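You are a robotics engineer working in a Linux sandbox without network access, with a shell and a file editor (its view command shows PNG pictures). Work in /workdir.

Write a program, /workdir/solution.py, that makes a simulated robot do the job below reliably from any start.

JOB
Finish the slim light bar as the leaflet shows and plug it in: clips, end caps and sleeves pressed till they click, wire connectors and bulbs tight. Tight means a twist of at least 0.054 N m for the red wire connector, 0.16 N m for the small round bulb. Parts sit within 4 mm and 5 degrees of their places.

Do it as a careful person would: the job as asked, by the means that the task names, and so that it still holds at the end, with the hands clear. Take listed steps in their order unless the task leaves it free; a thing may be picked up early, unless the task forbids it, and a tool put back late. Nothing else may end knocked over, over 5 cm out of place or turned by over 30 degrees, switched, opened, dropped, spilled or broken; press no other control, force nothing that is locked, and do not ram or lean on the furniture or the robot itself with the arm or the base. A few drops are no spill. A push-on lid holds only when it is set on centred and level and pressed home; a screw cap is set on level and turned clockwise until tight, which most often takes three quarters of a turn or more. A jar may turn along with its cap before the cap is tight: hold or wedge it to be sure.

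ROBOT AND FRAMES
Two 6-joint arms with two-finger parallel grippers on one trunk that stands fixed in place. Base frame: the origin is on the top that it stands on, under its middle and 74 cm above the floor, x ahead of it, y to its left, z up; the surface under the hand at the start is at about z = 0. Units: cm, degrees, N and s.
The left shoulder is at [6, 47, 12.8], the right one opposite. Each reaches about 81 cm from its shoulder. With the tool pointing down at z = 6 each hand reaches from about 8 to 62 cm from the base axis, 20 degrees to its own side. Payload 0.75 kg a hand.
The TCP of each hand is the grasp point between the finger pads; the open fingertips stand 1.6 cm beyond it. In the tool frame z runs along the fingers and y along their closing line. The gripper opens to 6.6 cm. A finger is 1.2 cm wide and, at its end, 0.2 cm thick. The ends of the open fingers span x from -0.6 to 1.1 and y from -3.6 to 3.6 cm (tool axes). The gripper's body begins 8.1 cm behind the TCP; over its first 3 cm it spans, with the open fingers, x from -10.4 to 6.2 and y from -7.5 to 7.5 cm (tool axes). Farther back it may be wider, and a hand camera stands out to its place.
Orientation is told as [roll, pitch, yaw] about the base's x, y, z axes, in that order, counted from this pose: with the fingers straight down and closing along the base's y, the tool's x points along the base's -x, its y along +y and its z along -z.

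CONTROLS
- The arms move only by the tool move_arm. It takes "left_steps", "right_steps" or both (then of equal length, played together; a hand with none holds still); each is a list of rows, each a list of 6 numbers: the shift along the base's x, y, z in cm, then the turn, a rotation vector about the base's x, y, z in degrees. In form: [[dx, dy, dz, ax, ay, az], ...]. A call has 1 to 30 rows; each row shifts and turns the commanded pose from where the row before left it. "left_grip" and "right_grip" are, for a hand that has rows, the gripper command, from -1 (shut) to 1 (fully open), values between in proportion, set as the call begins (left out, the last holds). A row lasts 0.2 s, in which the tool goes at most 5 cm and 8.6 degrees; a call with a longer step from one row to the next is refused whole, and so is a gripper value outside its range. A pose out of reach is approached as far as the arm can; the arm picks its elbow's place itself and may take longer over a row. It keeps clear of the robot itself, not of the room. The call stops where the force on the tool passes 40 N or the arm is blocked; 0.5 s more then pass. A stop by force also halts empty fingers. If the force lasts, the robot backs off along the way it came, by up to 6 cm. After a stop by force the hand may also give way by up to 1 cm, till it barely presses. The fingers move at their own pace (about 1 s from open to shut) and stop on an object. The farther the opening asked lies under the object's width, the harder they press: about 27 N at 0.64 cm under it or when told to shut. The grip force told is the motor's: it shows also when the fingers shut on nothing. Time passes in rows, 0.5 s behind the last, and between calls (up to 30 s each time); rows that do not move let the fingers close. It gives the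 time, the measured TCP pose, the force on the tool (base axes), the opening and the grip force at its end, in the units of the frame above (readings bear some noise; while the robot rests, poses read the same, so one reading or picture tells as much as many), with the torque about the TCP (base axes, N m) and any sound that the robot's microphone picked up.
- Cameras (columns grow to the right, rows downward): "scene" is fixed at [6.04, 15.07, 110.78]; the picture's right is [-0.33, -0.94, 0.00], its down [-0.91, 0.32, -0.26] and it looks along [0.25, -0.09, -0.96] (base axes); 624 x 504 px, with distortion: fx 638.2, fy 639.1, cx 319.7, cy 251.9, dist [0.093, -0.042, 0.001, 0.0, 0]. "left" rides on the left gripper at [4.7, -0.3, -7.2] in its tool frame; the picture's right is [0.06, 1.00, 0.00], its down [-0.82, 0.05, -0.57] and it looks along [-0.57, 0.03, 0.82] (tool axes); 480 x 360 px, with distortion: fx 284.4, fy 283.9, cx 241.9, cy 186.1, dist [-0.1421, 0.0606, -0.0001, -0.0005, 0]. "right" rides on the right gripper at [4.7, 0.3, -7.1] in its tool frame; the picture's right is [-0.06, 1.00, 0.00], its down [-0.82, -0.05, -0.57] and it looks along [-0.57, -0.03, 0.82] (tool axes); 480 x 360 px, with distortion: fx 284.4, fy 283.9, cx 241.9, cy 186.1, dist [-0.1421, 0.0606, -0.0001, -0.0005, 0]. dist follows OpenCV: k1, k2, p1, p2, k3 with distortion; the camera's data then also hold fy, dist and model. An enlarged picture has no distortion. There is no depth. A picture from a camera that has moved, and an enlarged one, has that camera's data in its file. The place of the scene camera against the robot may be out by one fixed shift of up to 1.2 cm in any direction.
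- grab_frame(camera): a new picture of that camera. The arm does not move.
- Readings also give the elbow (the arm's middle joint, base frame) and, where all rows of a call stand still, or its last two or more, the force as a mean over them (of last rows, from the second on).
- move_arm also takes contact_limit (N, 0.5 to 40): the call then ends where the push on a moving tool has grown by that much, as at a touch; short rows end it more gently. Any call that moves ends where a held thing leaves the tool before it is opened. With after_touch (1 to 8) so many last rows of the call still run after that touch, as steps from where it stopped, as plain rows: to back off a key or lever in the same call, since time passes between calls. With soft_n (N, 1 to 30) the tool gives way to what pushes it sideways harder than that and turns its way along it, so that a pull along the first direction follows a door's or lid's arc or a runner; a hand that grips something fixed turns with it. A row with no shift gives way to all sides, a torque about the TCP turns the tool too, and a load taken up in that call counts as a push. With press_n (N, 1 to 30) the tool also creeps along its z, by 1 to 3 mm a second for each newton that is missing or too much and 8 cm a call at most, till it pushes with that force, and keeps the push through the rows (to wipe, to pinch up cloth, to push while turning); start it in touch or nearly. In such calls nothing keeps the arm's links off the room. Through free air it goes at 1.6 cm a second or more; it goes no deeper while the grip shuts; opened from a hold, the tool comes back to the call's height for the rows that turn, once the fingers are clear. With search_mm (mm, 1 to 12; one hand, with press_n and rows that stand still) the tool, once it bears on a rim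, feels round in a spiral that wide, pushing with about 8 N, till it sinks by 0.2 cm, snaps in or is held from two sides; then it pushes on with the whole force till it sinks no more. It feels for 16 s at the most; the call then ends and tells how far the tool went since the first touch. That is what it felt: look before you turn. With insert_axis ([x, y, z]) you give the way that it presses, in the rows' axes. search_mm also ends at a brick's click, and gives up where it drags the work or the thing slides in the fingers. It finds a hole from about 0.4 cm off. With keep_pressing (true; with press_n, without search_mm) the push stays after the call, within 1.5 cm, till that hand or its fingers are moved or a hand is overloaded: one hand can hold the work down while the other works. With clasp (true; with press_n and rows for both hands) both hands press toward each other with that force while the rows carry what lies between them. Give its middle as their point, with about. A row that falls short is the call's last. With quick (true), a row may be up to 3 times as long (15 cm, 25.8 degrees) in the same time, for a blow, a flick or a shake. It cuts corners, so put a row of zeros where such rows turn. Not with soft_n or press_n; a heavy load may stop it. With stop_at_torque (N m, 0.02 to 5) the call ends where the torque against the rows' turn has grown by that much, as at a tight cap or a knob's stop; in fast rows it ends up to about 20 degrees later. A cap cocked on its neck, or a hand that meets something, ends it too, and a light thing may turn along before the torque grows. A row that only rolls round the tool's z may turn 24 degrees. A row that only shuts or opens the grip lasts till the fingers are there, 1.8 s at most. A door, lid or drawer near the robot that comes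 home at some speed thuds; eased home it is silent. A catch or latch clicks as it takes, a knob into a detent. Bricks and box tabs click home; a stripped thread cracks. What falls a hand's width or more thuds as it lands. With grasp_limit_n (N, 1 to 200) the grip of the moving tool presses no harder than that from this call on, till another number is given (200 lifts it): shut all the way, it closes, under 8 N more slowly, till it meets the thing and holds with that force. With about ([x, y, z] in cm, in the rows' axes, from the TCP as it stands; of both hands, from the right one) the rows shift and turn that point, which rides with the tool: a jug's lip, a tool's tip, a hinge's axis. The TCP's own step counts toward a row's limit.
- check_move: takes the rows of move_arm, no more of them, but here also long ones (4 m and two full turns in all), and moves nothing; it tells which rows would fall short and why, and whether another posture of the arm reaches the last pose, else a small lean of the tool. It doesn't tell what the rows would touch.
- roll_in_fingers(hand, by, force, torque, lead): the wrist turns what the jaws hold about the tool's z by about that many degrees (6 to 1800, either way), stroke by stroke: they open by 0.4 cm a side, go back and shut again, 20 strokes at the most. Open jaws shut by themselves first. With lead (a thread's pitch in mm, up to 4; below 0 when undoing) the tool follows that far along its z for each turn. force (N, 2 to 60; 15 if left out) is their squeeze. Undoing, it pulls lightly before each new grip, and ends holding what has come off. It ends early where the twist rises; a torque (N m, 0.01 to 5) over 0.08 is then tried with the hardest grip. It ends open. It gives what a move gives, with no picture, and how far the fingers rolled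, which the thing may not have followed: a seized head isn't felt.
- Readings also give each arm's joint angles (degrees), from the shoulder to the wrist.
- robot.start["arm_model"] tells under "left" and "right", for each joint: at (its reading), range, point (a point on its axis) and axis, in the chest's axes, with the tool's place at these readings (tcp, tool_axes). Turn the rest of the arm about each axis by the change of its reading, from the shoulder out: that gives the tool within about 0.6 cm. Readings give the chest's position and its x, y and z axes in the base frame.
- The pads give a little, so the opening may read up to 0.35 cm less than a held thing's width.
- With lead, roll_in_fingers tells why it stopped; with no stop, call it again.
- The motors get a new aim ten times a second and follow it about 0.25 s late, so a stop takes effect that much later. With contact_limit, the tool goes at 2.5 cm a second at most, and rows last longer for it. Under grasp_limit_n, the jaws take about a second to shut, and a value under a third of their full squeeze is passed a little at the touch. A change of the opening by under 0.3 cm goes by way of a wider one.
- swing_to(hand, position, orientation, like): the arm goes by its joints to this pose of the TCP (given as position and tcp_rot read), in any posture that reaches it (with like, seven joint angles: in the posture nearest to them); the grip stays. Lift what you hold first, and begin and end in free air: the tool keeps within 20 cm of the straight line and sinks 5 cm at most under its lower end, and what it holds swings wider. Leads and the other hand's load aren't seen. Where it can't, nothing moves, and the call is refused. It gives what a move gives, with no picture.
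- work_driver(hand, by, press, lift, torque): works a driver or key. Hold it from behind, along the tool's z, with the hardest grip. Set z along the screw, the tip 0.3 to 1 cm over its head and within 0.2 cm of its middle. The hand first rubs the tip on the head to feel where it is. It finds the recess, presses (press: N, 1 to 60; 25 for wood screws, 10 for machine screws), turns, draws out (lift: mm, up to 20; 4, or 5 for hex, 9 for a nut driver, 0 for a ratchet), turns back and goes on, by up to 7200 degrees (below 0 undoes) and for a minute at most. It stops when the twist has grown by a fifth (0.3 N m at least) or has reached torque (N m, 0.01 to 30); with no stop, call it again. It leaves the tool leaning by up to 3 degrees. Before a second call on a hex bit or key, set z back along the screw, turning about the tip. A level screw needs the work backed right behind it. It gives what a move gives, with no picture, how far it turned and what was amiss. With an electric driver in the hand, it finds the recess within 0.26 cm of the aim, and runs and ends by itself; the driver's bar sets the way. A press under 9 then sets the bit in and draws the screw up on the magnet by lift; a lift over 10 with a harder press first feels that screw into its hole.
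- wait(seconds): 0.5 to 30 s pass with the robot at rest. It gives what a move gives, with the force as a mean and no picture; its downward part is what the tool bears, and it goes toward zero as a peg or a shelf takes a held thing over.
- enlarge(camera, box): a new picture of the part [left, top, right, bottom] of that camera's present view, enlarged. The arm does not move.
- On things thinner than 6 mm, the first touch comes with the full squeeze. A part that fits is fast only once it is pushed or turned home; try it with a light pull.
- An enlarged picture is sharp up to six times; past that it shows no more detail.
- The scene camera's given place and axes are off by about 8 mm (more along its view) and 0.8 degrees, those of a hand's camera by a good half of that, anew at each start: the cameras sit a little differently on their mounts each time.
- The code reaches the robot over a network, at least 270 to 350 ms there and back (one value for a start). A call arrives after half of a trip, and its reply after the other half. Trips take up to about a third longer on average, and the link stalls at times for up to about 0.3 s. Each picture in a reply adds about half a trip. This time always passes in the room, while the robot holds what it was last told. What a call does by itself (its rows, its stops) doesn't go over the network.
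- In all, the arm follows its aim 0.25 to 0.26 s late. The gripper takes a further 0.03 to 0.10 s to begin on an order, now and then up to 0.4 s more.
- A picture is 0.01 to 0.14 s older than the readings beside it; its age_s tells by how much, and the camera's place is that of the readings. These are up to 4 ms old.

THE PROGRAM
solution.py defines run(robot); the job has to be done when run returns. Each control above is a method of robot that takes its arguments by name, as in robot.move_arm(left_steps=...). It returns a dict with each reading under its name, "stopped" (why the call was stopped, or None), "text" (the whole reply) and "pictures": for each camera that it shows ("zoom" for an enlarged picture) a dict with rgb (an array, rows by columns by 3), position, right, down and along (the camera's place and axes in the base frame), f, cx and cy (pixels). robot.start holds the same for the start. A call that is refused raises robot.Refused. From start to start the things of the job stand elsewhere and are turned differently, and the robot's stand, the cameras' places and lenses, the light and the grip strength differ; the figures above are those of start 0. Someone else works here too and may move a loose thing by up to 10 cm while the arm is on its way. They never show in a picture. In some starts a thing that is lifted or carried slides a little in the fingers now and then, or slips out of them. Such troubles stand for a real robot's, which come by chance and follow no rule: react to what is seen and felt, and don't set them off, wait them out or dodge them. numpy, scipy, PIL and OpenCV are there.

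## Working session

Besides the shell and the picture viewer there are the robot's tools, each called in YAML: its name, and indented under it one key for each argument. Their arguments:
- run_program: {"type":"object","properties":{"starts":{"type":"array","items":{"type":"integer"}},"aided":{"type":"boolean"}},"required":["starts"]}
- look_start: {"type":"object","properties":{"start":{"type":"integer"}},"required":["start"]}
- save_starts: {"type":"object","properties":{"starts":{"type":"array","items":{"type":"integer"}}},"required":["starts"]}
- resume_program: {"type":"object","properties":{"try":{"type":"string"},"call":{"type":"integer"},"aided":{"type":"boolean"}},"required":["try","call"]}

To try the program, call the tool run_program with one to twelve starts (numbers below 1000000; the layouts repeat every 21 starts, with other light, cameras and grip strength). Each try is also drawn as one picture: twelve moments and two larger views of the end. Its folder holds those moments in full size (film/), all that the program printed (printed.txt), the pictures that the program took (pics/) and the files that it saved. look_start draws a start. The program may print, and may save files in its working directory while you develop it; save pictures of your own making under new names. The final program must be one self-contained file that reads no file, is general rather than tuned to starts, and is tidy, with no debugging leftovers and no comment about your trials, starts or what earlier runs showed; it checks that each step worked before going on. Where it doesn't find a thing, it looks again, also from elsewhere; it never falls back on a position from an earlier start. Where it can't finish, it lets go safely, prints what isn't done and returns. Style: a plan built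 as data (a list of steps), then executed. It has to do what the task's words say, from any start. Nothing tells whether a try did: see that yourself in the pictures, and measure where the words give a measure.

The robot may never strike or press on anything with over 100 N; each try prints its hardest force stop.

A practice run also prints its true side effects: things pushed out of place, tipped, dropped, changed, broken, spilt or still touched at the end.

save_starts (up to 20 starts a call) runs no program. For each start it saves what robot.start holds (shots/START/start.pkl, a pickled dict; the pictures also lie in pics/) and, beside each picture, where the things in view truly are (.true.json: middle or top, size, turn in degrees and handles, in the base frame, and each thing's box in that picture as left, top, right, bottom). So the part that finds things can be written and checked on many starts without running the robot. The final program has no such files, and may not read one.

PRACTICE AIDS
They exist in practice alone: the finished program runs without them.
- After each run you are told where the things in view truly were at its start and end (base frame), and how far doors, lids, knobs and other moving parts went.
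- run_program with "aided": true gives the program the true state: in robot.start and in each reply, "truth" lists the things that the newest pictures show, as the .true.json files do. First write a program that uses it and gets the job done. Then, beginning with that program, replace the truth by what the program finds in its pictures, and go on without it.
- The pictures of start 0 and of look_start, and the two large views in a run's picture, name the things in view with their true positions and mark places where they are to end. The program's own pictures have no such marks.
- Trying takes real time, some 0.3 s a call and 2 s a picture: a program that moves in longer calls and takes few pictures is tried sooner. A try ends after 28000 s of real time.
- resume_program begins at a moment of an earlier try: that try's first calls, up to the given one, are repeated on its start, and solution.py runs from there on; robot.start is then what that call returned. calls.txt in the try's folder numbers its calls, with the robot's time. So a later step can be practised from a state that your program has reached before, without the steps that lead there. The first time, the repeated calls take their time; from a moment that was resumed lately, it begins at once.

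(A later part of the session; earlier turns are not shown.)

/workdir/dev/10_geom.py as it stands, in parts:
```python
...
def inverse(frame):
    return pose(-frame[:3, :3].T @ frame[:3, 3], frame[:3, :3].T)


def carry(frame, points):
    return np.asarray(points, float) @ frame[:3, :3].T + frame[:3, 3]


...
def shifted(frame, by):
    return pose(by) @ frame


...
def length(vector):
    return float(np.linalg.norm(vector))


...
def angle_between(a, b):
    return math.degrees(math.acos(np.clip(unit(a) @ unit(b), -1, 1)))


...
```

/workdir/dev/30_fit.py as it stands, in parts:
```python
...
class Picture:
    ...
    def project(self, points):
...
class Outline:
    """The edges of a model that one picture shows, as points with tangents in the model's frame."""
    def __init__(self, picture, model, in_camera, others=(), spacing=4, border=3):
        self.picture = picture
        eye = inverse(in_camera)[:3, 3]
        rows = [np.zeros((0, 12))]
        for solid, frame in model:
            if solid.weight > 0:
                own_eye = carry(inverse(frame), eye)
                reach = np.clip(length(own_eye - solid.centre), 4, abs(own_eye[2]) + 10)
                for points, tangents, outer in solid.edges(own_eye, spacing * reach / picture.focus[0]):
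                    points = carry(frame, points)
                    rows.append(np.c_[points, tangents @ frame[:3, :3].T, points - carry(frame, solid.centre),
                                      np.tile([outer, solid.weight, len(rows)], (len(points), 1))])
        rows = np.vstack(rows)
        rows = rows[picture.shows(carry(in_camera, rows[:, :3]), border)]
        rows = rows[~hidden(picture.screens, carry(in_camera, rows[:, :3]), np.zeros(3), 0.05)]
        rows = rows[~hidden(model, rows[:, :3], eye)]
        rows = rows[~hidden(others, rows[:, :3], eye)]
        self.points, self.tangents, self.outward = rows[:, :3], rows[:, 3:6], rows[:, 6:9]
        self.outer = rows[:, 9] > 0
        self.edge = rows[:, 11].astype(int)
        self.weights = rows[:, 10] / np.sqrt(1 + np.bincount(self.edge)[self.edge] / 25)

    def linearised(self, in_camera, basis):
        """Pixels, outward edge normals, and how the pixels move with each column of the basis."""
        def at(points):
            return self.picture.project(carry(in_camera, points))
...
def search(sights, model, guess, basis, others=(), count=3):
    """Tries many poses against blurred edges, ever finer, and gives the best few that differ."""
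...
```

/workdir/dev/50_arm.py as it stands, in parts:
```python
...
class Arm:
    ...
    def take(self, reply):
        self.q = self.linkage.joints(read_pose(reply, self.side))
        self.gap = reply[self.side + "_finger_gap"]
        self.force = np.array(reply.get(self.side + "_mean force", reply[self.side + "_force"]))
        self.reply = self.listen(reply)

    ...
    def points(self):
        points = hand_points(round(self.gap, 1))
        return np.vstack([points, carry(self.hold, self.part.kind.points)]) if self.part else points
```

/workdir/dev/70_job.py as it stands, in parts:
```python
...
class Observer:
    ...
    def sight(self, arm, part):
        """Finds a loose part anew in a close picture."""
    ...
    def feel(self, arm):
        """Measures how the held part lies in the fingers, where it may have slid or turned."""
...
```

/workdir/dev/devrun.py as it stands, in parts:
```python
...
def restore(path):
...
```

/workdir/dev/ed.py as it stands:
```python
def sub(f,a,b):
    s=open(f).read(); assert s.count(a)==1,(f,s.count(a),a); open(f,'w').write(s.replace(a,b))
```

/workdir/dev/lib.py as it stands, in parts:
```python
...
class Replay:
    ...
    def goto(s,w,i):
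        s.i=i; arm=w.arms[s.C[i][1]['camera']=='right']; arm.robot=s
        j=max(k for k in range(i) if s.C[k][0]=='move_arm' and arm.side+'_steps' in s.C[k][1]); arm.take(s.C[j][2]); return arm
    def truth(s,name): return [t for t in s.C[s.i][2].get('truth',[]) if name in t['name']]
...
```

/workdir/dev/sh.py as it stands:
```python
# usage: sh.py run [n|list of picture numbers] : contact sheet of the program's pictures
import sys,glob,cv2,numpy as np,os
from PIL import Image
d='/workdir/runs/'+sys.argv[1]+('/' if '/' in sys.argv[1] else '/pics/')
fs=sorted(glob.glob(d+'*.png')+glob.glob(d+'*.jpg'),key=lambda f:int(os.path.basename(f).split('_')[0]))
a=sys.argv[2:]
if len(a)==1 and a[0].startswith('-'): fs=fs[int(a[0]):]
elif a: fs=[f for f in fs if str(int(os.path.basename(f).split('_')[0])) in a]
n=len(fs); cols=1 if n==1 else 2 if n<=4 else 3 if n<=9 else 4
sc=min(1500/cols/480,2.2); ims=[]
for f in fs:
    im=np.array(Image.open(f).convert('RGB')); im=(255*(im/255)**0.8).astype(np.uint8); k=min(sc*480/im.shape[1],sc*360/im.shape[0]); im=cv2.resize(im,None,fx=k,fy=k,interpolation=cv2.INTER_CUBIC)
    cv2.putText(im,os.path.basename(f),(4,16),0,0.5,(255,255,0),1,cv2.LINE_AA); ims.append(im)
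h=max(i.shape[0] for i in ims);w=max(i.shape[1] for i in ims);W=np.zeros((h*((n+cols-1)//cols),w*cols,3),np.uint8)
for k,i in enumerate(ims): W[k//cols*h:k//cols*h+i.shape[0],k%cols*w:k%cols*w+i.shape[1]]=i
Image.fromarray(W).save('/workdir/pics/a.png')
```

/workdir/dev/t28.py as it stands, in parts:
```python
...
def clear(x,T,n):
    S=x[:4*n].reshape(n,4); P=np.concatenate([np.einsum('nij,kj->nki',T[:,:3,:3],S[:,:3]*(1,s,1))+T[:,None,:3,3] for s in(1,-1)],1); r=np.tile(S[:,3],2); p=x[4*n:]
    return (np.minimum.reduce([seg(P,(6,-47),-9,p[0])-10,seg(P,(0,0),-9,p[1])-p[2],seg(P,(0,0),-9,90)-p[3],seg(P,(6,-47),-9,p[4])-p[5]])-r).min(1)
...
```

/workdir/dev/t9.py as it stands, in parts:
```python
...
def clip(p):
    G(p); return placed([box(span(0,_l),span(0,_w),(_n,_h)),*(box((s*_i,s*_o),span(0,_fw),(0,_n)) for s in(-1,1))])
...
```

View /workdir/pics/a.png

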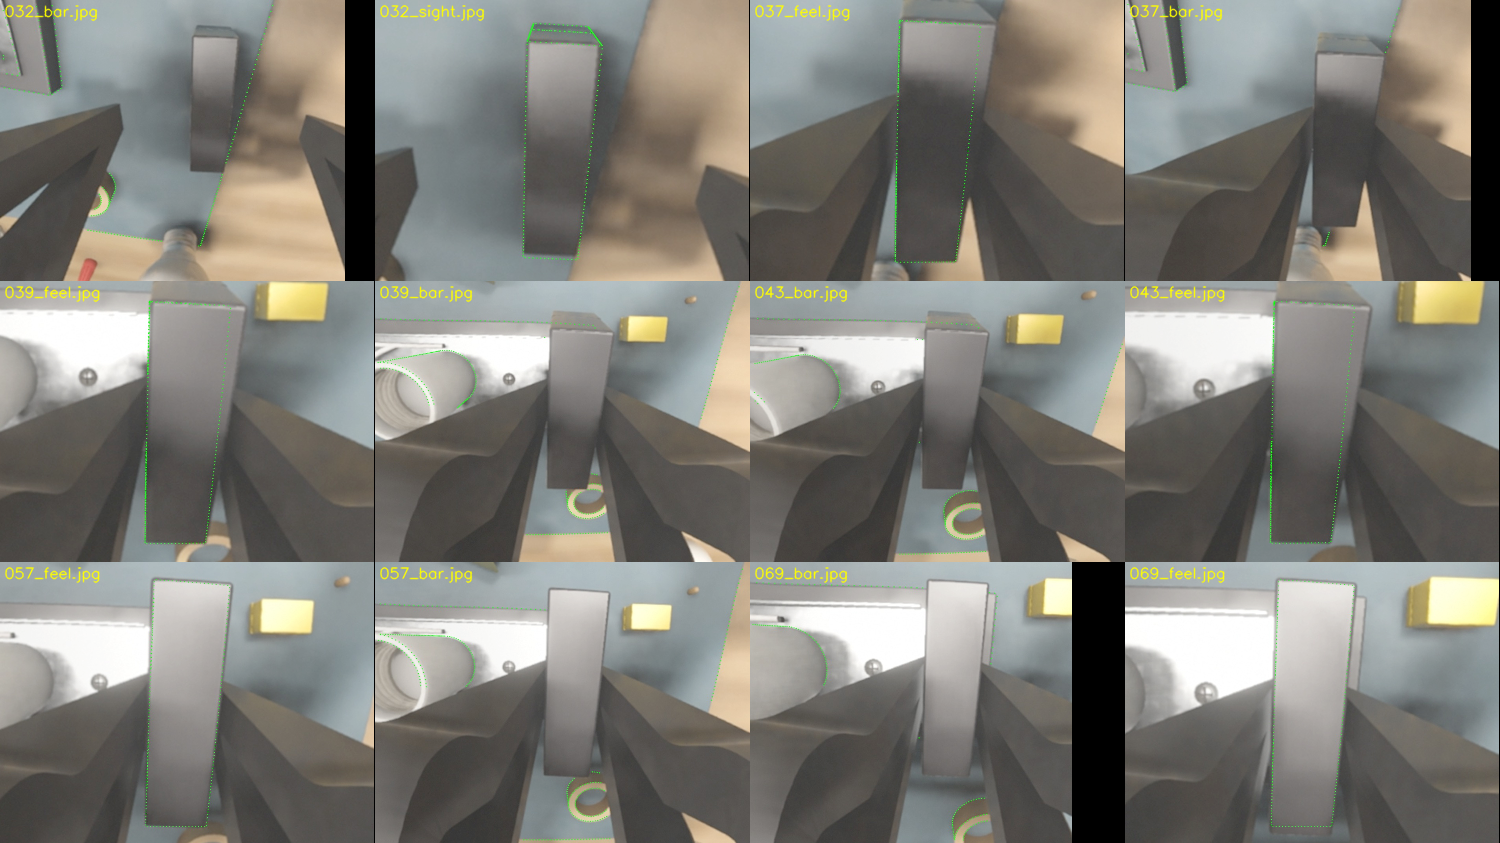

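```bash
cd /workdir/dev; cat > t58.py <<'E'
import glob,re,sys
import numpy as np
rows=[]
for d in sorted(glob.glob('/workdir/runs/0[4-5]*')):
    try: L=open(d+'/log.txt').read().split('\n')
    except: continue
    kind=None
    for i,l in enumerate(L):
        m=re.search(r'route (\w[\w ]*?) \[.*\] (\S+)$',l)
        if m: kind,route=m.groups()
        if 'feel narrow' in l:
            m=re.search(r'narrow ([\d.]+) wide ([\d.]+) \[(.*)\]',l); a,b=float(m[1]),float(m[2]); v=np.array(m[3].split(),float)
            n=L[i+1]; m2=re.search(r'feel ([\d.]+)/(\d+)/([\d.]+) \[(.*?)\] ?(.*)',n); v2=np.array(m2[4].split(),float)
            if b>a+0.1 and np.abs(v2-v).max()<1.5 and (np.abs(v[:3]).max()>0.3 or np.abs(v[3:]).max()>4):
                print(d[-11:],l.split()[0],kind,route,a,b,m2[2],v2,m2[5])
E
python3 t58.py
```

```text
041_start16 81 clip R35u(17) 0.75 0.87 54 [-0.24 -0.02  0.03  0.22 -3.28 -0.26] true-est [ 0.    0.09 -0.06] yaw 139.0/-21.8 tilt 90.0/93.3
041_start16 208 end cap L0(1) 0.56 0.84 137 [ 0.35  0.04 -0.4  -1.57  4.1  -0.59] true-est [-0.07  0.05  0.13] yaw 27.0/-61.6 tilt 13.0/13.4
/041_start7 237 end cap R5u(2) 0.46 0.72 172 [-0.04 -0.01  0.51  0.37 -0.12 -0.05] true-est [-0.04 -0.05  0.2 ] yaw 90.0/-0.0 tilt 1.0/0.6
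/041_start7 652 plug R45u(10) 0.61 0.72 57 [ 1.45  0.03  1.07 -0.42 20.7  -0.75] true-est [-0.13 -0.11  0.84] yaw 179.0/89.4 tilt 90.0/68.5
/041_start7 673 plug R45u(10) 0.6 0.71 50 [-1.37  0.05 -0.66 -0.78 -7.25 -0.29] true-est [-0.4  -0.07  0.37] yaw 90.0/0.3 tilt 23.0/7.6
/041_start7 800 plug R50u(11) 0.23 0.73 66 [ 1.48 -0.11 -0.28  1.75 17.01  0.29] true-est [ 0.27  0.06 -0.17] yaw 90.0/0.1 tilt 28.0/16.4
/041_start7 826 plug R50u(10) 0.59 0.7 94 [ 1.24 -0.02  1.2   0.37 16.34 -0.18] true-est [-0.12 -0.02  0.99] yaw 178.0/88.6 tilt 93.0/73.7
/041_start7 829 plug R50u(10) 0.56 0.74 110 [ 0.47 -0.16  1.13  1.57  8.03 -0.03] true-est [1.24 0.15 1.05] yaw 90.0/1.5 tilt 20.0/8.9
/041_start7 873 plug R50u(10) 0.41 0.67 54 [ -2.04  -0.06  -1.69   0.82 -11.31   0.21] true-est [-0.72  0.23  0.57] yaw 90.0/-0.1 tilt 57.0/10.7
/041_start7 897 plug R50u(10) 0.31 0.55 54 [ 0.95 -0.09 -0.79  2.64  2.68  1.95] true-est [ 0.12  0.16 -0.51] yaw 89.0/-0.6 tilt 71.0/4.4
/041_start7 931 plug R40u(10) 0.53 0.68 53 [ 0.69  0.05  0.95 -1.   11.6  -0.91] true-est [-0.16 -0.25  0.72] yaw 160.0/72.7 tilt 98.0/78.9
/041_start7 934 plug R40u(10) 0.58 0.74 57 [-1.31 -0.   -0.79  0.12 -5.38  0.86] true-est [-0.59  0.04  0.33] yaw 91.0/-0.1 tilt 19.0/5.1
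/041_start7 936 plug R40u(10) 0.48 0.67 52 [ 1.6   0.02  0.86  0.31  8.52 -0.74] true-est [0.86 0.05 0.35] yaw 91.0/1.1 tilt 14.0/8.8
/041_start7 954 plug R40u(10) 0.51 0.72 55 [-1.4   0.02 -0.99 -0.78 -8.2   0.42] true-est [-0.5  -0.01  0.5 ] yaw 90.0/-0.6 tilt 43.0/8.2
/041_start7 974 plug R40u(10) 0.19 0.64 39 [-1.49  0.01 -0.65  0.15 -8.02  0.34] true-est [-1.86 -0.04  1.  ] yaw 91.0/0.0 tilt 71.0/7.6
/043_start4 328 cover R0(1) 0.66 0.89 148 [-0.6   0.01  0.55 -0.19  0.18  0.07] true-est [-0.04  0.04  0.03] yaw -90.0/0.1 tilt 0.0/0.3
047_start26 163 connector L0+R0(4) 0.4 0.54 22 [ 0.14 -0.05 -0.34  2.33 -2.41  0.17] true-est [ 0.15 -0.25 -0.53] yaw -10.0/-75.2 tilt 6.0/3.3
047_start29 392 sleeve R10d(3) 0.32 0.79 103 [-0.08  0.   -0.51  0.09  0.87  0.  ] true-est [ 0.03 -0.02 -0.03] yaw -87.0/14.8 tilt 0.0/1.1
048_start32 69 clip L15u+R0(9) 0.69 0.87 59 [-0.05 -0.   -0.25 -0.09 -7.55 -1.12] true-est [0.06 0.06 0.01] yaw 96.0/3.4 tilt 26.0/24.0
048_start32 280 cover L0(1) 0.52 0.81 182 [ 0.18 -0.01 -0.55  0.93  1.89  0.04] true-est [-0.02 -0.03  0.04] yaw 90.0/179.8 tilt 0.0/0.5
048_start34 822 bulb L20d(1) 0.56 0.67 58 [-0.44 -0.19  0.05  1.97 -4.93 -0.58] true-est [-0.13  0.05  0.01] yaw 124.0/-15.1 tilt 2.0/5.1
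049_start34 323 cover R0(2) 0.71 0.84 177 [ 0.04 -0.    0.44 -0.03  0.64  0.17] true-est [-0.08  0.03 -0.11] yaw -90.0/-0.2 tilt 0.0/0.9
053_start34 412 cover R5d(2) 0.23 0.87 243 [ 0.11  0.03 -0.01 -0.88  5.    0.29] true-est [-0.07 -0.06  0.04] yaw -90.0/0.1 tilt 4.0/4.5
053_start34 459 cover R5d(2) 0.25 0.89 265 [ 0.25  0.01 -0.06 -0.21  5.2   0.22] true-est [-0.07  0.07  0.03] yaw -90.0/0.1 tilt 5.0/4.6
053_start34 461 cover R5d(2) 0.28 0.83 261 [ 0.21  0.02 -0.11 -0.6   5.44  0.1 ] true-est [ 0.01  0.05 -0.  ] yaw -90.0/0.1 tilt 4.0/4.2
054_start36 91 cover L0(2) 0.5 0.83 146 [ 0.01 -0.    0.49  0.05  0.18  0.01] true-est [ 0.   -0.07 -0.  ] yaw 90.0/179.8 tilt 0.0/0.2
054_start36 118 cover L0(2) 0.37 0.8 142 [-0.   -0.   -0.98  0.14  0.    0.  ] true-est [ 0.03 -0.05  0.04] yaw 90.0/-180.0 tilt 0.0/0.4
054_start36 437 cover L0(2) 0.26 0.8 138 [-0.01  0.01 -0.98 -0.08 -0.    0.  ] true-est [-0.03 -0.03  0.02] yaw 90.0/179.9 tilt 1.0/0.8
054_start40 283 cover R0(1) 0.72 0.85 157 [-0.01  0.02  0.99 -0.22  0.34 -0.09] true-est [-0.03  0.    0.06] yaw -90.0/0.2 tilt 1.0/0.0
054_start43 78 end cap R50u(13) 0.67 0.81 74 [ 1.11 -0.03  0.99  0.44 22.06 -0.06] true-est [ 0.04 -0.79  0.01] yaw -90.0/-179.4 tilt 2.0/23.8
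054_start43 193 end cap R30d(9) 0.61 0.85 190 [ 0.42 -0.03 -0.22 -0.8  18.04 -1.11] true-est [ 0.01 -0.    0.28] yaw 17.0/157.6 tilt 90.0/87.9
054_start53 574 cover L0(1) 0.31 0.85 178 [-0.02  0.03  0.67 -0.9   0.03  0.04] true-est [-0.05  0.04 -0.06] yaw 90.0/180.0 tilt 0.0/0.7
055_start44 39 end cap L0(1) 0.2 0.55 86 [-0.96  0.03  0.63 -0.51 -4.9  -0.88] 
055_start44 71 end cap L0(1) 0.34 0.55 33 [ 0.34  0.01 -0.88 -0.79  0.65  2.37] 
055_start44 127 end cap L5d(3) 0.46 0.81 119 [-0.1  -0.    1.01 -0.23  3.28 -0.34] 
055_start60 37 end cap L0(0) 0.67 0.78 148 [ -0.94  -0.18   0.73   3.1  -11.64  -0.42] true-est [-0.62  0.05  0.79] yaw 98.0/9.1 tilt 2.0/12.0
```

```bash
cd /workdir/dev; python3 - <<'E'
import glob,os,shutil
os.makedirs('/workdir/runs/tmp/ov',exist_ok=True)
for f in glob.glob('/workdir/runs/tmp/ov/*'): os.remove(f)
for n in ('030_sight','032_sight','037_feel','039_feel','043_feel','061_feel','071_feel','122_sight','127_feel'):
    shutil.copy('/workdir/runs/055_start44/ov/%s.jpg'%n,'/workdir/runs/tmp/ov/')
E
python3 sh.py tmp/ov; cat lib.py; sed -n 1,94p 30_fit.py
```

```text
exec(open('dv.py').read())
def calls(run):
    f=open(f'../runs/{run}/calls.pkl','rb'); out=[]
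    while True:
        try: out.append(pickle.load(f))
        except EOFError: return out
def series(run,side):
    C=calls(run); st=C[0][2]; L=Linkage(st['arm_model'][side],np.array(st['chest position']))
    D=np.eye(4); sh=np.zeros(3); R=np.eye(3); out=[]
    for i,(n,kw,r) in enumerate(C[1:],1):
        if n!='move_arm': continue
        rows=kw.get(side+'_steps')
        if not rows: continue
        if r['stopped']: break
        hist=[]
        for row in rows:
            sh=sh+row[:3]; R=turn(row[3:])@R; hist.append((sh.copy(),R.copy()))
        q=L.joints(read_pose(r,side))
        F=np.array(r.get(side+'_mean force',r[side+'_force'])); T=np.array(r[side+'_ft_torque'])
        J=L.slopes(q); tau=np.degrees(F@J[:3])/100+T@J[3:]
        out.append(dict(i=i,q=q,tau=tau,hist=hist,F=F,kw=kw,r=r))
    return L,read_pose(st,side),out
def picfiles(run):
    fs=sorted([f for f in glob.glob(f'../runs/{run}/pics/*.json') if not f.endswith('true.json') and int(os.path.basename(f).split('_')[0])>0],key=lambda f:int(os.path.basename(f).split('_')[0]))
    C=calls(run); g=[i for i,c in enumerate(C) if c[0]=='grab_frame']; fs=fs[len(fs)-len(g):]
    return C,dict(zip(g,fs))
class Replay:
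    def __init__(s,run): s.C,s.F=picfiles(run); s.i=0
    def grab_frame(s,camera):
        f=s.F[s.i]; assert camera in f; d=json.load(open(f)); d['rgb']=np.array(Image.open(f[:-4]+'png'))[...,:3]
        return dict(s.C[s.i][2],pictures={camera:d})
    def goto(s,w,i):
        s.i=i; arm=w.arms[s.C[i][1]['camera']=='right']; arm.robot=s
        j=max(k for k in range(i) if s.C[k][0]=='move_arm' and arm.side+'_steps' in s.C[k][1]); arm.take(s.C[j][2]); return arm
    def truth(s,name): return [t for t in s.C[s.i][2].get('truth',[]) if name in t['name']]
    def origin(s): return np.array([t for t in s.C[0][2]['truth'] if 'plug' in t['name']][0]['centre'][:2]+[0])+(12.2,31.4,0)


# ---------------------------------------------------------------- pictures and edge fitting

class Picture:
    """A camera picture. Points are told in the camera's axes: right, down, along."""

    def __init__(self, data):
        self.rgb = np.asarray(data["rgb"], np.float32)
        self.size = np.array(self.rgb.shape[1::-1])
        self.focus = np.array([data["f"], data.get("fy", data["f"])])
        self.centre = np.array([data["cx"], data["cy"]]) - 0.5
        self.dist = np.array(data.get("dist", np.zeros(5)), float)
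        axes = np.column_stack([data["right"], data["down"], data["along"]])
        self.told = pose(data["position"], Rotation.from_matrix(axes).as_matrix())
        self.smooth = cv2.GaussianBlur(self.rgb, (0, 0), 0.7)
        self.screens = []  # a model of what stands before this camera: fingers, a held part
        self.camera = self.told  # its pose in the frame that it is used in
        self.tints = None  # the chroma of the table's wood and of the board, as this camera sees them
        self.fields = {}

    def project(self, points):
        x, y = np.moveaxis(points[..., :2] / np.maximum(points[..., 2:], 0.5), -1, 0)
        k1, k2, p1, p2, k3 = self.dist
        r2 = np.minimum(x * x + y * y, 2.0)
        gain = 1 + r2 * (k1 + r2 * (k2 + r2 * k3))
        bent = np.stack([x * gain + 2 * p1 * x * y + p2 * (r2 + 2 * x * x),
                         y * gain + 2 * p2 * x * y + p1 * (r2 + 2 * y * y)], -1)
        return bent * self.focus + self.centre

    def rays(self, pixels):
        flat = (np.asarray(pixels, float).reshape(-1, 1, 2) - self.centre) / self.focus
        flat = cv2.undistortPoints(flat, np.eye(3), self.dist).reshape(-1, 2)
        return np.c_[flat, np.ones(len(flat))]

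    def shows(self, points, border=3):
        pixels = self.project(points)
        return (points[..., 2] > 1) & np.all((pixels > border) & (pixels < self.size - 1 - border), -1)

    def covered(self, model, in_camera, margin=0):
        """The pixels that the solids of a model cover."""
        mask = np.zeros(self.size[::-1], np.uint8)
        for solid, frame in model:
            points = carry(in_camera @ frame, solid.skin)
            points = points[(points[:, 2] > 0.5) & (np.linalg.norm(points[:, :2], axis=1) < 1.41 * points[:, 2])]
            if len(points):
                cv2.fillConvexPoly(mask, cv2.convexHull(self.project(points).round().astype(np.int32)), 1)
        return cv2.dilate(mask, np.ones((2 * margin + 1,) * 2)) > 0

    def clear(self):
        """1 where nothing stands right before the camera."""
        if self.fields.get("screens") is not self.screens:
            self.fields.update(screens=self.screens, clear=1 - np.float32(self.covered(self.screens, np.eye(4), 5)))
        return self.fields["clear"]

    def sees(self, point, others=()):
        own = carry(inverse(self.camera), [point])
        return bool(self.shows(own, 8)[0] and not hidden(self.screens, own, np.zeros(3), 0.1)[0]
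                    and not hidden(others, np.array([point]), self.camera[:3, 3])[0])

    def chroma(self):
        level = np.log(self.smooth + 4)
        return level[..., [0, 2]] - level[..., [1]]

    def colour(self, name):
        """How surely each pixel has this colour, judged against those of the bare wood and board."""
        if name not in self.fields:
            wood, board = self.tints
            red, blue = np.moveaxis((self.chroma() - wood) * 0.4 / length(board - wood), -1, 0)
            yellow = np.minimum(-0.72 * red - 0.69 * blue - 0.05, 0.2 - red) / 0.04
            measure = {"red": np.minimum(red - 0.2, blue + 0.4 * red + 0.05) / 0.08,
                       "yellow": yellow,
                       "brass": np.maximum(yellow, (self.smooth[..., 1] - 244) / 6),
                       "bare": (0.09 - np.minimum(np.hypot(red, blue), np.hypot(red + 0.28, blue - 0.29))) / 0.04,
                       "grey": (0.085 - np.hypot(red + 0.135, blue - 0.205)) / 0.04}[name]
            self.fields[name] = np.clip(measure + 0.5, 0, 1).astype(np.float32)
        return self.fields[name]

    def directions(self, blur):
        """Edge directions as doubled angles, so that texture cancels out when they are blurred."""
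        if 0 not in self.fields:
            gx, gy = (cv2.Sobel(self.smooth, cv2.CV_32F, *d) / 8 for d in ((1, 0), (0, 1)))
            level = cv2.GaussianBlur(self.rgb.mean(2), (0, 0), 2) + 25
            power = (gx * gx + gy * gy).sum(2) + (0.045 * level) ** 2
            self.fields[0] = np.dstack([(gx * gx - gy * gy).sum(2), 2 * (gx * gy).sum(2)]) / power[..., None]
        if blur not in self.fields:
            self.fields[blur] = cv2.GaussianBlur(self.fields[0], (0, 0), blur) * math.hypot(1, blur / 1.5)
        return self.fields[blur]


def sampled(image, pixels):
    return cv2.remap(image, pixels.astype(np.float32), None, cv2.INTER_LINEAR, borderMode=cv2.BORDER_REPLICATE)
```

View /workdir/pics/a.png

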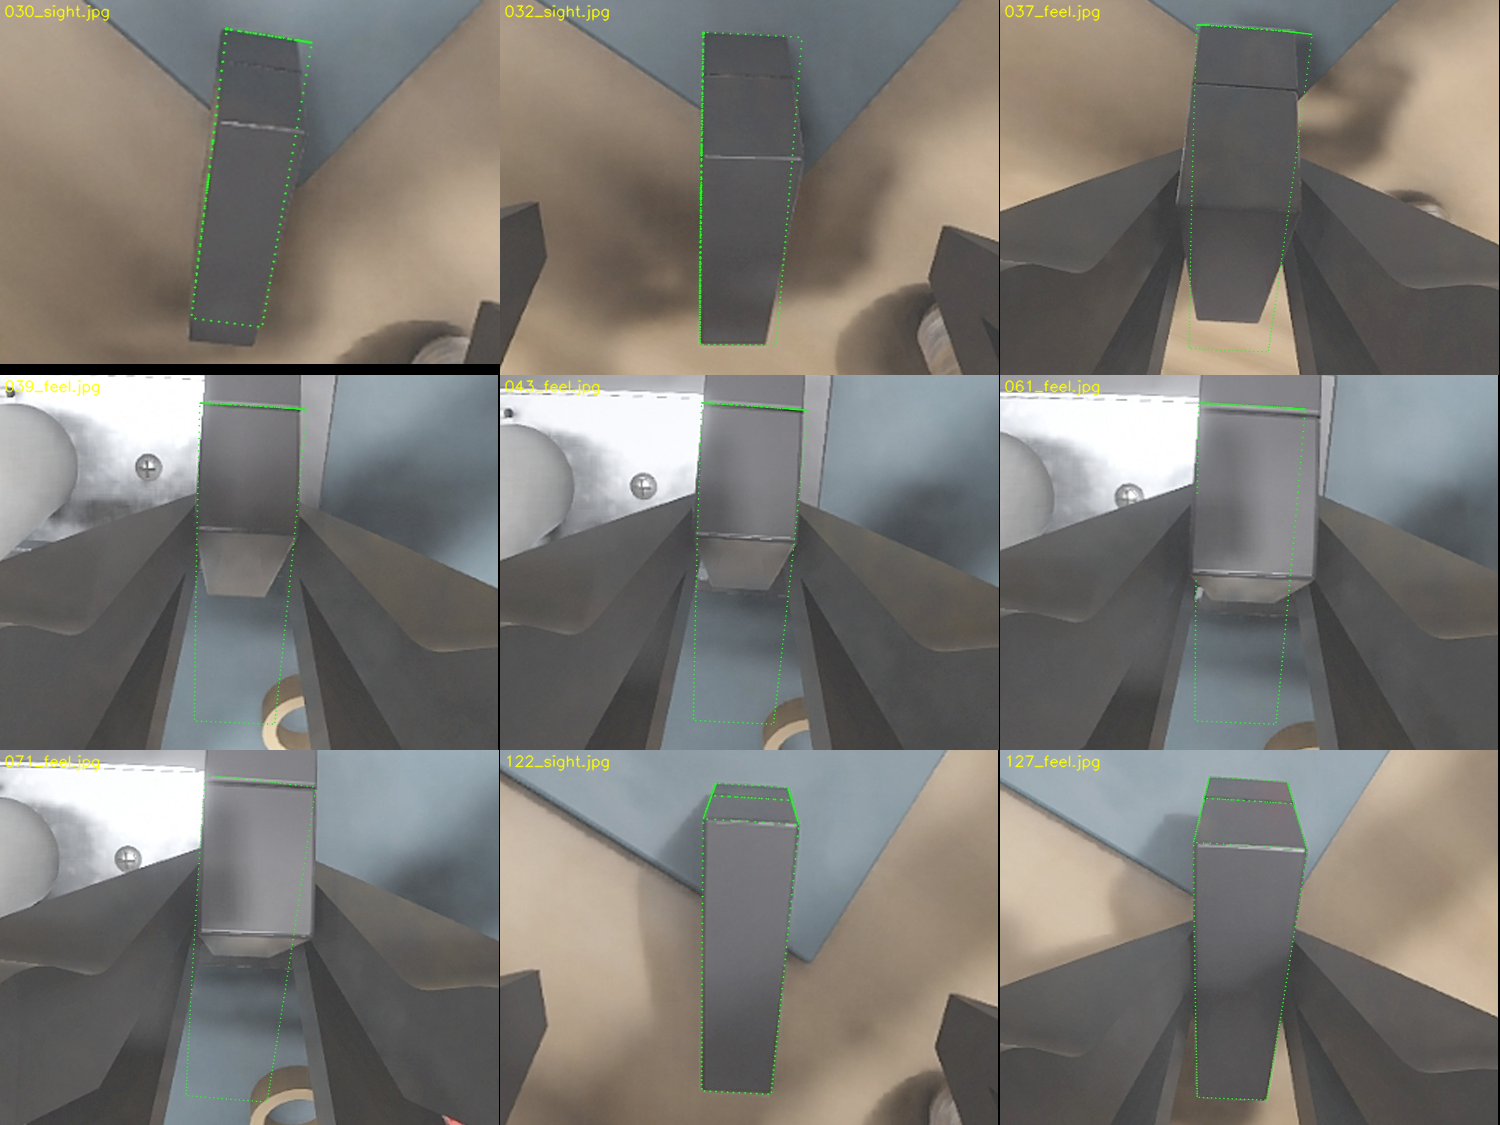

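```bash
cd /workdir/dev; cat dv.py; cat > t59.py <<'E'
# open-loop replay of sight/feel: t59.py TAG STEPS RUN...
exec(open('lib.py').read())
tag=sys.argv[1]; steps=eval(sys.argv[2])
if os.path.exists('patch_%s.py'%tag): exec(open('patch_%s.py'%tag).read())
LINES=[]
def LOG(*a): LINES.append(' '.join(map(str,a)))
def SHOW(*a): pass
def TRUTH(*a): return ''
out=[]
for run in sys.argv[3:]:
    R=Replay(run); log=open(f'../runs/{run}/log.txt').read().split('\n')
    org=next(np.array(t['centre'][:2]+[0])+(12.2,31.4,0) for c in R.C for t in c[2].get('truth',[]) if 'plug' in t['name'] and 'centre' in t)
    for k in steps:
        if not os.path.exists(f'../runs/{run}/cp_{k}.pkl'): continue
        w=restore(f'../runs/{run}/cp_{k}.pkl'); on=False; part=None
        for l in log:
            if ' checkpoint ' in l: on=l.split()[3]==str(k)
            if not on or not l[:1].isdigit(): continue
            n=int(l.split()[0])
            if 'TROUBLE' in l or 'draw out' in l: break
            m=re.search(r'route (\w[\w ]*?) \[(.*)\] (\S+)$',l)
            if m:
                route=m[3]; mid=np.array(m[2].split(),float)
                for a in w.arms:
                    if a.part: a.part.frame=a.held; a.part.state='loose'; a.part=None
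                part=min([p for p in w.table.parts if p.kind.name==m[1]],key=lambda p:length(p.middle-mid))
                if length(part.middle-mid)>1: break
            if ' gripped ' in l:
                arm.take(R.C[n][2]); hold=inverse(arm.tool)@part.frame
                arm.part,arm.hold,arm.clearness=part,shifted(hold,-carry(hold,part.kind.middle)[1]*Y),1; part.state='held'
            m=re.search(r' (sight|feel) \d',l)
            if m:
                arm=R.goto(w,n); LINES.clear(); t0=time.time(); bad=False
                try:
                    if m[1]=='sight': w.sight(arm,part)
                    else: w.feel(arm)
                except Trouble: bad=True; part.state='held' if arm.part else 'loose'
                F=part.frame if m[1]=='sight' else arm.held
                c=carry(F,(0,0,part.kind.points[:,2].max()/2))+org
                tt=[t for t in R.truth(part.kind.name) if 'centre' in t]
                if not tt: continue
                t=min(tt,key=lambda t:length(c-t['centre']))
                bar=[x for x in LINES if re.match(r' +bar \d',x)][0].split()[1]
                own=[x for x in LINES if re.match(r' +(sight|feel) \d',x)][0].split()[1]
                out.append(dict(run=run,k=k,n=n,what=m[1],kind=part.kind.name,route=route,err=t['centre']-c,tilt=(t.get('tilt',0),angle_between(F[:3,2],Z)),bar=bar,own=own,bad=bad,wide=any('feel narrow' in x for x in LINES),dt=time.time()-t0))
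                o=out[-1]; print(run,k,n,o['what'],o['kind'],route,'bar',bar,'own',own,o['err'],np.round(o['tilt'],1),'BAD' if bad else '',flush=True)
pickle.dump(out,open('fe_%s.pkl'%tag,'wb'))
E
cat > patch_crowd.py <<'E'
_old=Outline.__init__
def _new(self,picture,model,in_camera,others=(),spacing=4,border=3):
    _old(self,picture,model,in_camera,others,spacing,border)
    if len(self.points):
        u,v=np.clip(picture.project(carry(in_camera,self.points)).round().astype(int),0,picture.size-1).T
        crowd=np.zeros(picture.size[::-1],np.float32); np.add.at(crowd,(v,u),1)
        s=0.35*spacing
        self.weights=self.weights/(cv2.GaussianBlur(crowd,(0,0),s)[v,u]*2*np.pi*s*s)
Outline.__init__=_new
E
(timeout 500 python3 t59.py base "[4]" 055_start44 055_start60 054_start43 054_start40 > a.log 2>&1 &) ; timeout 500 python3 t59.py crowd "[4]" 055_start44 055_start60 054_start43 054_start40 > b.log 2>&1; sleep 5; paste <(cut -d' ' -f1,3,4,6- a.log | cut -c5-) <(cut -d' ' -f7- b.log) | awk 'NR<=8 || !/start44/' | head -70
```

```text
import os,glob,pickle,time,json,sys
os.environ['OMP_NUM_THREADS']='1';os.environ['OPENBLAS_NUM_THREADS']='1'
for _f in sorted(glob.glob('/workdir/dev/[0-9][0-9]_*.py')): exec(compile(open(_f).read(),_f,'exec'))
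exec(compile(open("/workdir/dev/devrun.py").read(),"devrun.py","exec"))
from PIL import Image
np.set_printoptions(precision=2, suppress=True, linewidth=200)
def rpy(a): return Rotation.from_euler('xyz',a,degrees=True).as_matrix()@DOWN
def overlay(pic,items,scale=2,gamma=0.8):
    im=(255*(pic.rgb/255)**gamma).astype(np.uint8); im=cv2.resize(im,None,fx=scale,fy=scale,interpolation=cv2.INTER_CUBIC)
    for model,T,col in items:
        o=Outline(pic,model,T,spacing=3)
        for u,v in pic.project(carry(T,o.points)): cv2.circle(im,(int(((u+.5)*scale-.5)*16),int(((v+.5)*scale-.5)*16)),14,col,-1,cv2.LINE_AA,4)
    return im
def sheet(ims,cols,out='/workdir/pics/a.png',labels=None):
    h=max(i.shape[0] for i in ims);w=max(i.shape[1] for i in ims); rows=(len(ims)+cols-1)//cols
    W=np.zeros((h*rows,w*cols,3),np.uint8)
    for k,i in enumerate(ims):
        i=np.ascontiguousarray(i.astype(np.uint8))
        if labels: cv2.putText(i,str(labels[k]),(4,16),0,0.5,(255,255,0),1,cv2.LINE_AA)
        W[k//cols*h:k//cols*h+i.shape[0],k%cols*w:k%cols*w+i.shape[1]]=i
    Image.fromarray(W).save(out)
start44 30 sight cap L0(1) bar 0.83/16/1.1 own 0.60 [0.52 0.04 0.66] [15.   8.7] 	L0(1) bar 0.83/16/1.1 own 0.56 [ 0.13 -0.09  0.32] [15.  10.6] 
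start44 32 sight cap L0(1) bar 0.87/21/1.6 own 0.71 [0.58 0.13 0.25] [15.  14.2] 	L0(1) bar 0.87/21/1.6 own 0.77 [ 0.19 -0.15  0.16] [15.  14.8] 
start44 37 feel cap L0(1) bar 0.91/16/1.3 own 0.54/87/3.7 [0.54 0.12 0.22] [15.  21.5] 	L0(1) bar 0.91/17/1.3 own 0.80/93/0.6 [ 0.17 -0.1   0.06] [15.  14.5] 
start44 39 feel cap L0(1) bar 0.77/187/1.2 own 0.59/86/0.4 [-0.97 -0.04 -1.12] [53.   4.6] 	L0(1) bar 0.79/177/1.2 own 0.88/81/0.1 [-0.05 -0.    0.09] [53.  52.9] 
start44 41 feel cap L0(1) bar 0.81/180/0.9 own 0.61/90/0.3 [-1.02 -0.06 -1.09] [57.   0.7] 	L0(1) bar 0.82/174/0.8 own 0.86/79/0.3 [-0.02  0.    0.06] [57. 57.] 
start44 43 feel cap L0(1) bar 0.80/185/0.5 own 0.62/90/0.8 [-1.15  0.04 -0.93] [60.   1.5] 	L0(1) bar 0.82/173/0.5 own 0.80/72/1.7 [-0.04  0.04  0.16] [60. 59.] 
start44 45 feel cap L0(1) bar 0.81/182/0.3 own 0.64/94/0.4 [-1.09 -0.05 -0.91] [59.   0.9] 	L0(1) bar 0.82/176/0.3 own 0.82/74/0.7 [-0.02 -0.02  0.15] [59.  58.4] 
start44 47 feel cap L0(1) bar 0.80/174/0.6 own 0.66/96/0.1 [-1.09 -0.03 -0.84] [59.   0.8] 	L0(1) bar 0.83/171/0.6 own 0.84/77/0.5 [-0.03 -0.01  0.15] [59.  58.1] 
start60 30 sight cap L0(0) bar 0.81/109/0.7 own 0.56 [ 0.09  0.01 -0.05] [0.  0.2] 	L0(0) bar 0.80/102/0.7 own 0.61 [-0.01  0.04  0.  ] [0.  0.3] 
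start60 32 sight cap L0(0) bar 0.79/87/0.9 own 0.53 [-0.03  0.02 -0.02] [0.  0.3] 	L0(0) bar 0.79/81/0.9 own 0.56 [0.01 0.06 0.07] [0.  0.2] 
start60 37 feel cap L0(0) bar 0.79/35/0.7 own 0.78/148/0.1 [-0.62  0.05  0.79] [ 2. 12.] 	L0(0) bar 0.79/35/0.6 own 0.68/75/1.4 [-0.05  0.03  0.14] [2.  1.1] 
start60 39 feel cap L0(0) bar 0.75/182/1.0 own 0.75/142/0.4 [-0.36  0.1   0.81] [12.   0.5] 	L0(0) bar 0.78/164/1.0 own 0.68/74/0.4 [0.03 0.05 0.09] [12.  11.9] 
start60 41 feel cap L0(0) bar 0.77/167/0.4 own 0.75/135/0.3 [-0.41  0.05  0.87] [11.   0.5] 	L0(0) bar 0.79/151/0.4 own 0.70/76/0.2 [-0.    0.01  0.14] [11.  11.6] 
start60 43 feel cap L0(0) bar 0.74/140/0.5 own 0.74/135/0.2 [-0.45  0.02  0.84] [12.   0.2] 	L0(0) bar 0.77/128/0.5 own 0.71/77/0.1 [-0.05 -0.02  0.1 ] [12. 12.] 
start60 45 feel cap L0(0) bar 0.74/127/0.5 own 0.72/131/0.1 [-0.44  0.07  0.84] [12.   0.1] 	L0(0) bar 0.78/119/0.5 own 0.72/78/0.1 [-0.05  0.03  0.11] [12.  12.1] 
start60 47 feel cap L0(0) bar 0.72/128/0.5 own 0.78/140/0.8 [-0.35  0.07  0.83] [10.   1.2] 	L0(0) bar 0.78/118/0.6 own 0.69/75/0.4 [0.01 0.01 0.14] [10.  11.3] 
start60 49 feel cap L0(0) bar 0.75/118/0.4 own 0.79/146/2.5 [-0.26  0.14  0.7 ] [7.  2.4] 	L0(0) bar 0.76/100/0.3 own 0.69/74/1.0 [-0.05  0.06  0.19] [ 7.  10.4] 
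start60 51 feel cap L0(0) bar 0.78/115/0.2 own 0.73/138/2.8 [-0.26  0.07  0.45] [2.  1.7] 	L0(0) bar 0.78/100/0.2 own 0.67/57/0.1 [0.23 0.   0.37] [2.  8.8] 
start60 53 feel cap L0(0) bar 0.75/109/0.5 own 0.79/148/3.7 [-0.15  0.07  0.37] [3.  4.3] 	L0(0) bar 0.75/100/0.5 own 0.64/51/1.0 [ 0.24 -0.03  0.48] [3.  7.3] 
start60 55 feel cap L0(0) bar 0.78/147/0.6 own 0.82/86/0.8 [-0.13  0.1   0.41] [6.  0.9] 	L0(0) bar 0.78/135/0.6 own 0.67/54/0.5 [0.26 0.03 0.45] [ 6.  12.2] 
start60 57 feel cap L0(0) bar 0.79/182/0.5 own 0.81/85/0.2 [-0.07  0.09  0.38] [6.  0.4] 	L0(0) bar 0.78/167/0.5 own 0.74/60/1.0 [0.31 0.04 0.35] [ 6.  12.5] 
start60 59 feel cap L0(0) bar 0.76/146/0.3 own 0.78/81/0.3 [-0.1   0.12  0.38] [7.  0.6] 	L0(0) bar 0.76/132/0.3 own 0.74/62/0.3 [0.27 0.08 0.3 ] [ 7.  13.1] 
start60 61 feel cap L0(0) bar 0.80/119/0.4 own 0.78/82/0.4 [-0.09  0.02  0.39] [6.  0.7] 	L0(0) bar 0.80/107/0.4 own 0.72/59/0.1 [ 0.25 -0.02  0.28] [ 6.  12.5] 
start60 63 feel cap L0(0) bar 0.81/117/0.3 own 0.80/84/0.8 [-0.02  0.1   0.47] [4.  0.2] 	L0(0) bar 0.81/100/0.2 own 0.65/53/0.5 [0.25 0.06 0.3 ] [ 4.  11.9] 
start60 65 feel cap L0(0) bar 0.79/105/0.4 own 0.82/85/0.5 [0.05 0.04 0.47] [3.  0.4] 	L0(0) bar 0.79/95/0.3 own 0.64/53/0.7 [ 0.32 -0.    0.3 ] [ 3.  11.6] 
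start60 67 feel cap L0(0) bar 0.81/105/0.3 own 0.83/86/0.0 [0.03 0.05 0.55] [3.  0.2] 	L0(0) bar 0.81/96/0.3 own 0.65/53/0.4 [0.31 0.   0.4 ] [ 3.  11.8] 
start60 69 feel cap L0(0) bar 0.83/98/0.6 own 0.83/86/0.1 [0.04 0.04 0.49] [3.  0.2] 	L0(0) bar 0.82/91/0.6 own 0.64/52/0.4 [ 0.33 -0.02  0.38] [ 3.  12.2] 
start43 37 sight cap L0(1) bar 0.83/32/0.3 own 0.77 [-0.06  0.1   0.02] [0.  0.4] 	L0(1) bar 0.84/26/0.3 own 0.76 [-0.03  0.14  0.03] [0.  0.1] 
start43 39 sight cap L0(1) bar 0.92/37/0.6 own 0.74 [-0.    0.05  0.05] [0.  0.7] 	L0(1) bar 0.92/32/0.6 own 0.71 [0.02 0.08 0.05] [0.  0.2] 
start43 44 feel cap L0(1) bar 0.96/38/0.6 own 0.80/129/1.0 [-0.01  0.02  0.18] [0. 1.] 	L0(1) bar 0.96/34/0.6 own 0.78/82/1.2 [-0.01  0.02  0.18] [0. 1.] 
start43 46 feel cap L0(1) bar 0.77/137/1.0 own 0.75/121/0.2 [-0.09 -0.02  0.14] [1.  0.3] 	L0(1) bar 0.78/123/1.0 own 0.74/78/0.2 [-0.09 -0.01  0.14] [1.  0.3] 
start43 48 feel cap L0(1) bar 0.83/140/0.6 own 0.73/118/0.2 [-0.05 -0.02  0.09] [0.  0.2] 	L0(1) bar 0.83/122/0.7 own 0.74/79/0.2 [-0.05 -0.02  0.09] [0.  0.2] 
start43 50 feel cap L0(1) bar 0.85/129/0.5 own 0.74/120/0.1 [-0.01 -0.01  0.08] [1.  0.1] 	L0(1) bar 0.85/116/0.5 own 0.75/80/0.0 [-0.01 -0.01  0.08] [1.  0.1] 
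start43 52 feel cap L0(1) bar 0.81/131/0.9 own 0.77/124/0.1 [-0.04 -0.04  0.11] [1.  0.3] 	L0(1) bar 0.81/117/0.8 own 0.77/83/0.0 [-0.04 -0.04  0.11] [1.  0.3] 
start43 54 feel cap L0(1) bar 0.81/132/0.5 own 0.78/126/0.0 [-0.03 -0.01  0.13] [0.  0.2] 	L0(1) bar 0.82/119/0.5 own 0.81/86/0.0 [-0.03 -0.01  0.13] [0.  0.1] 
start40 30 sight cap L0(0) bar 0.98/30/0.4 own 0.81 [ 0.03 -0.07  0.06] [0.  0.4] 	L0(0) bar 0.98/28/0.4 own 0.81 [ 0.05 -0.04  0.04] [0.  0.2] 
start40 32 sight cap L0(0) bar 0.86/25/0.7 own 0.74 [ 0.05 -0.08  0.1 ] [0.  0.3] 	L0(0) bar 0.86/25/0.7 own 0.76 [ 0.06 -0.06  0.08] [0.  0.3] 
start40 37 feel cap L0(0) bar 0.86/25/0.5 own 0.81/122/0.3 [ 0.02 -0.05  0.06] [0.  0.8] 	L0(0) bar 0.85/25/0.5 own 0.82/84/0.6 [ 0.02 -0.05  0.06] [0.  0.8] 
start40 39 feel cap L0(0) bar 0.76/175/0.5 own 0.83/124/0.2 [0.   0.   0.08] [1.  0.2] 	L0(0) bar 0.77/156/0.5 own 0.79/81/0.1 [ 0.   -0.    0.08] [1.  0.1] 
start40 41 feel cap L0(0) bar 0.79/170/0.5 own 0.83/124/0.1 [-0.02 -0.07  0.1 ] [1.  0.4] 	L0(0) bar 0.79/149/0.5 own 0.79/80/0.1 [-0.02 -0.08  0.1 ] [1.  0.3] 
start40 43 feel cap L0(0) bar 0.82/152/0.5 own 0.81/123/0.0 [-0.05 -0.05  0.09] [0. 0.] 	L0(0) bar 0.82/136/0.4 own 0.78/79/0.1 [-0.05 -0.05  0.09] [0. 0.] 
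start40 45 feel cap L0(0) bar 0.86/155/0.9 own 0.80/121/0.1 [-0.04 -0.01  0.14] [0.  0.1] 	L0(0) bar 0.86/140/0.9 own 0.78/79/0.1 [-0.04 -0.01  0.14] [0.  0.2] 
start40 47 feel cap L0(0) bar 0.86/154/0.7 own 0.81/123/0.1 [-0.05 -0.03  0.17] [0.  0.1] 	L0(0) bar 0.86/139/0.6 own 0.78/79/0.1 [-0.05 -0.03  0.16] [0.  0.1] 
```

```bash
cd /workdir/dev; python3 - <<'E'
from ed import sub
sub('30_fit.py','''        self.weights = rows[:, 10] / np.sqrt(1 + np.bincount(self.edge)[self.edge] / 25)
''','''        self.weights = rows[:, 10] / np.sqrt(1 + np.bincount(self.edge)[self.edge] / 25)
        self.weights /= picture.crowding(carry(in_camera, self.points), 0.35 * spacing)  # edges that coincide count once
''')
sub('30_fit.py','''    def covered(self, model''','''    def crowding(self, points, blur):
        """For each point, how many of them show at about its place, itself included."""
        columns, rows = np.clip(self.project(points).round().astype(int), 0, self.size - 1).T
        counts = np.zeros(self.size[::-1], np.float32)
        np.add.at(counts, (rows, columns), 2 * math.pi * blur ** 2)
        return cv2.GaussianBlur(counts, (0, 0), blur)[rows, columns]

    def covered(self, model''')
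E
rm patch_crowd.py; cat t12.py
(timeout 1500 python3 t59.py c1 "range(16)" 048_start32 048_start33 > a.log 2>&1 &) ; (timeout 1500 python3 t59.py c2 "range(16)" 048_start34 048_start35 > b.log 2>&1 &); sleep 420; wc -l a.log b.log; tail -2 a.log b.log
```

```text
exec(open('ds.py').read())
NAME={'cap':'end cap'}
def world(s):
    P,T=dataset(s); o=pickle.load(open(f'ds{s}.pkl','rb'))['origin']
    for p in P: p.camera=p.cam
    S=[p for p in P if p.tag=='survey']
    for side in('left','right'):
        t=surface_tints([p for p in S if p.side==side])
        for p in P:
            if p.side==side: p.tints=t
    return P,S,T,Table(pose(-o),[(6,47,12.8),(6,-47,12.8)])
if __name__=='__main__':
  for s in map(int,sys.argv[1:]):
    P,S,T,W=world(s); t0=time.time(); W.find_leaflet(S); W.find_clutter(S); out=[f'{s}: leaf {time.time()-t0:.1f}s']
    for k in KINDS:
        t0=time.time(); W.find(k,S); tt=[t for t in T if NAME.get(t['kind'],t['kind'])==k.name]; o=[]
        for p in W.last:
            t=min(tt,key=lambda t:length(t['c']-p.middle)); d=length(t['c']-carry(p.frame,(0,0,t['size'][2]/2))); tl=angle_between(p.frame[:3,2],Z)
            o.append('%.2f'%p.trust+('' if d<0.25 and abs(tl-t['tilt'])<5 else '(d%.1f T%.0f/%d)'%(d,tl,t['tilt']) if d<2 else '(X %.0f,%.0f)'%tuple(p.middle[:2])))
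        out.append(f'{k.name[-4:]} '+' '.join(o)+' [%.0fs]'%(time.time()-t0))
    print(' | '.join(out),flush=True); out=[]
    for p in P if os.environ.get('CLOSE') else []:
        if p.kind and p.kind!='cover':
            k=[k for k in KINDS if k.name==NAME.get(p.kind,p.kind)][0]; me=min([q for q in W.parts if q.kind is k],key=lambda q:length(q.middle-p.c))
            FT=[F for ss,t,F in pickle.load(open(f'fit_{p.kind}.pkl','rb'))[0] if ss==s and t['centre']==p.tag['centre']][0]
            if k is PLUG: FT=FT@pose((0,0,-1.6))
            for pics in ([p],[p]+S):
                r=W.identify(k,pics,W.model([me])[1:],(*me.middle[:2],0)); d=r.middle-carry(FT,k.middle); a=angle_between(r.frame[:3,2],FT[:3,2])
                rival=max([q.trust for q in W.last_all if angle_between(q.frame[:3,2],r.frame[:3,2])>40]+[0])/max(r.trust,0.01)
                if length(d)>0.12 or a>3 or rival>0.85 or r.trust<0.5: out.append('%s%d T%d tr%.2f d%s a%.0f riv%.2f'%(k.name[-4:],len(pics),p.tag['tilt'],r.trust,d,a,rival))
    print('     ','; '.join(out),flush=True)
  330 a.log
  249 b.log
  579 totaltail: option used in invalid context -- 2
```

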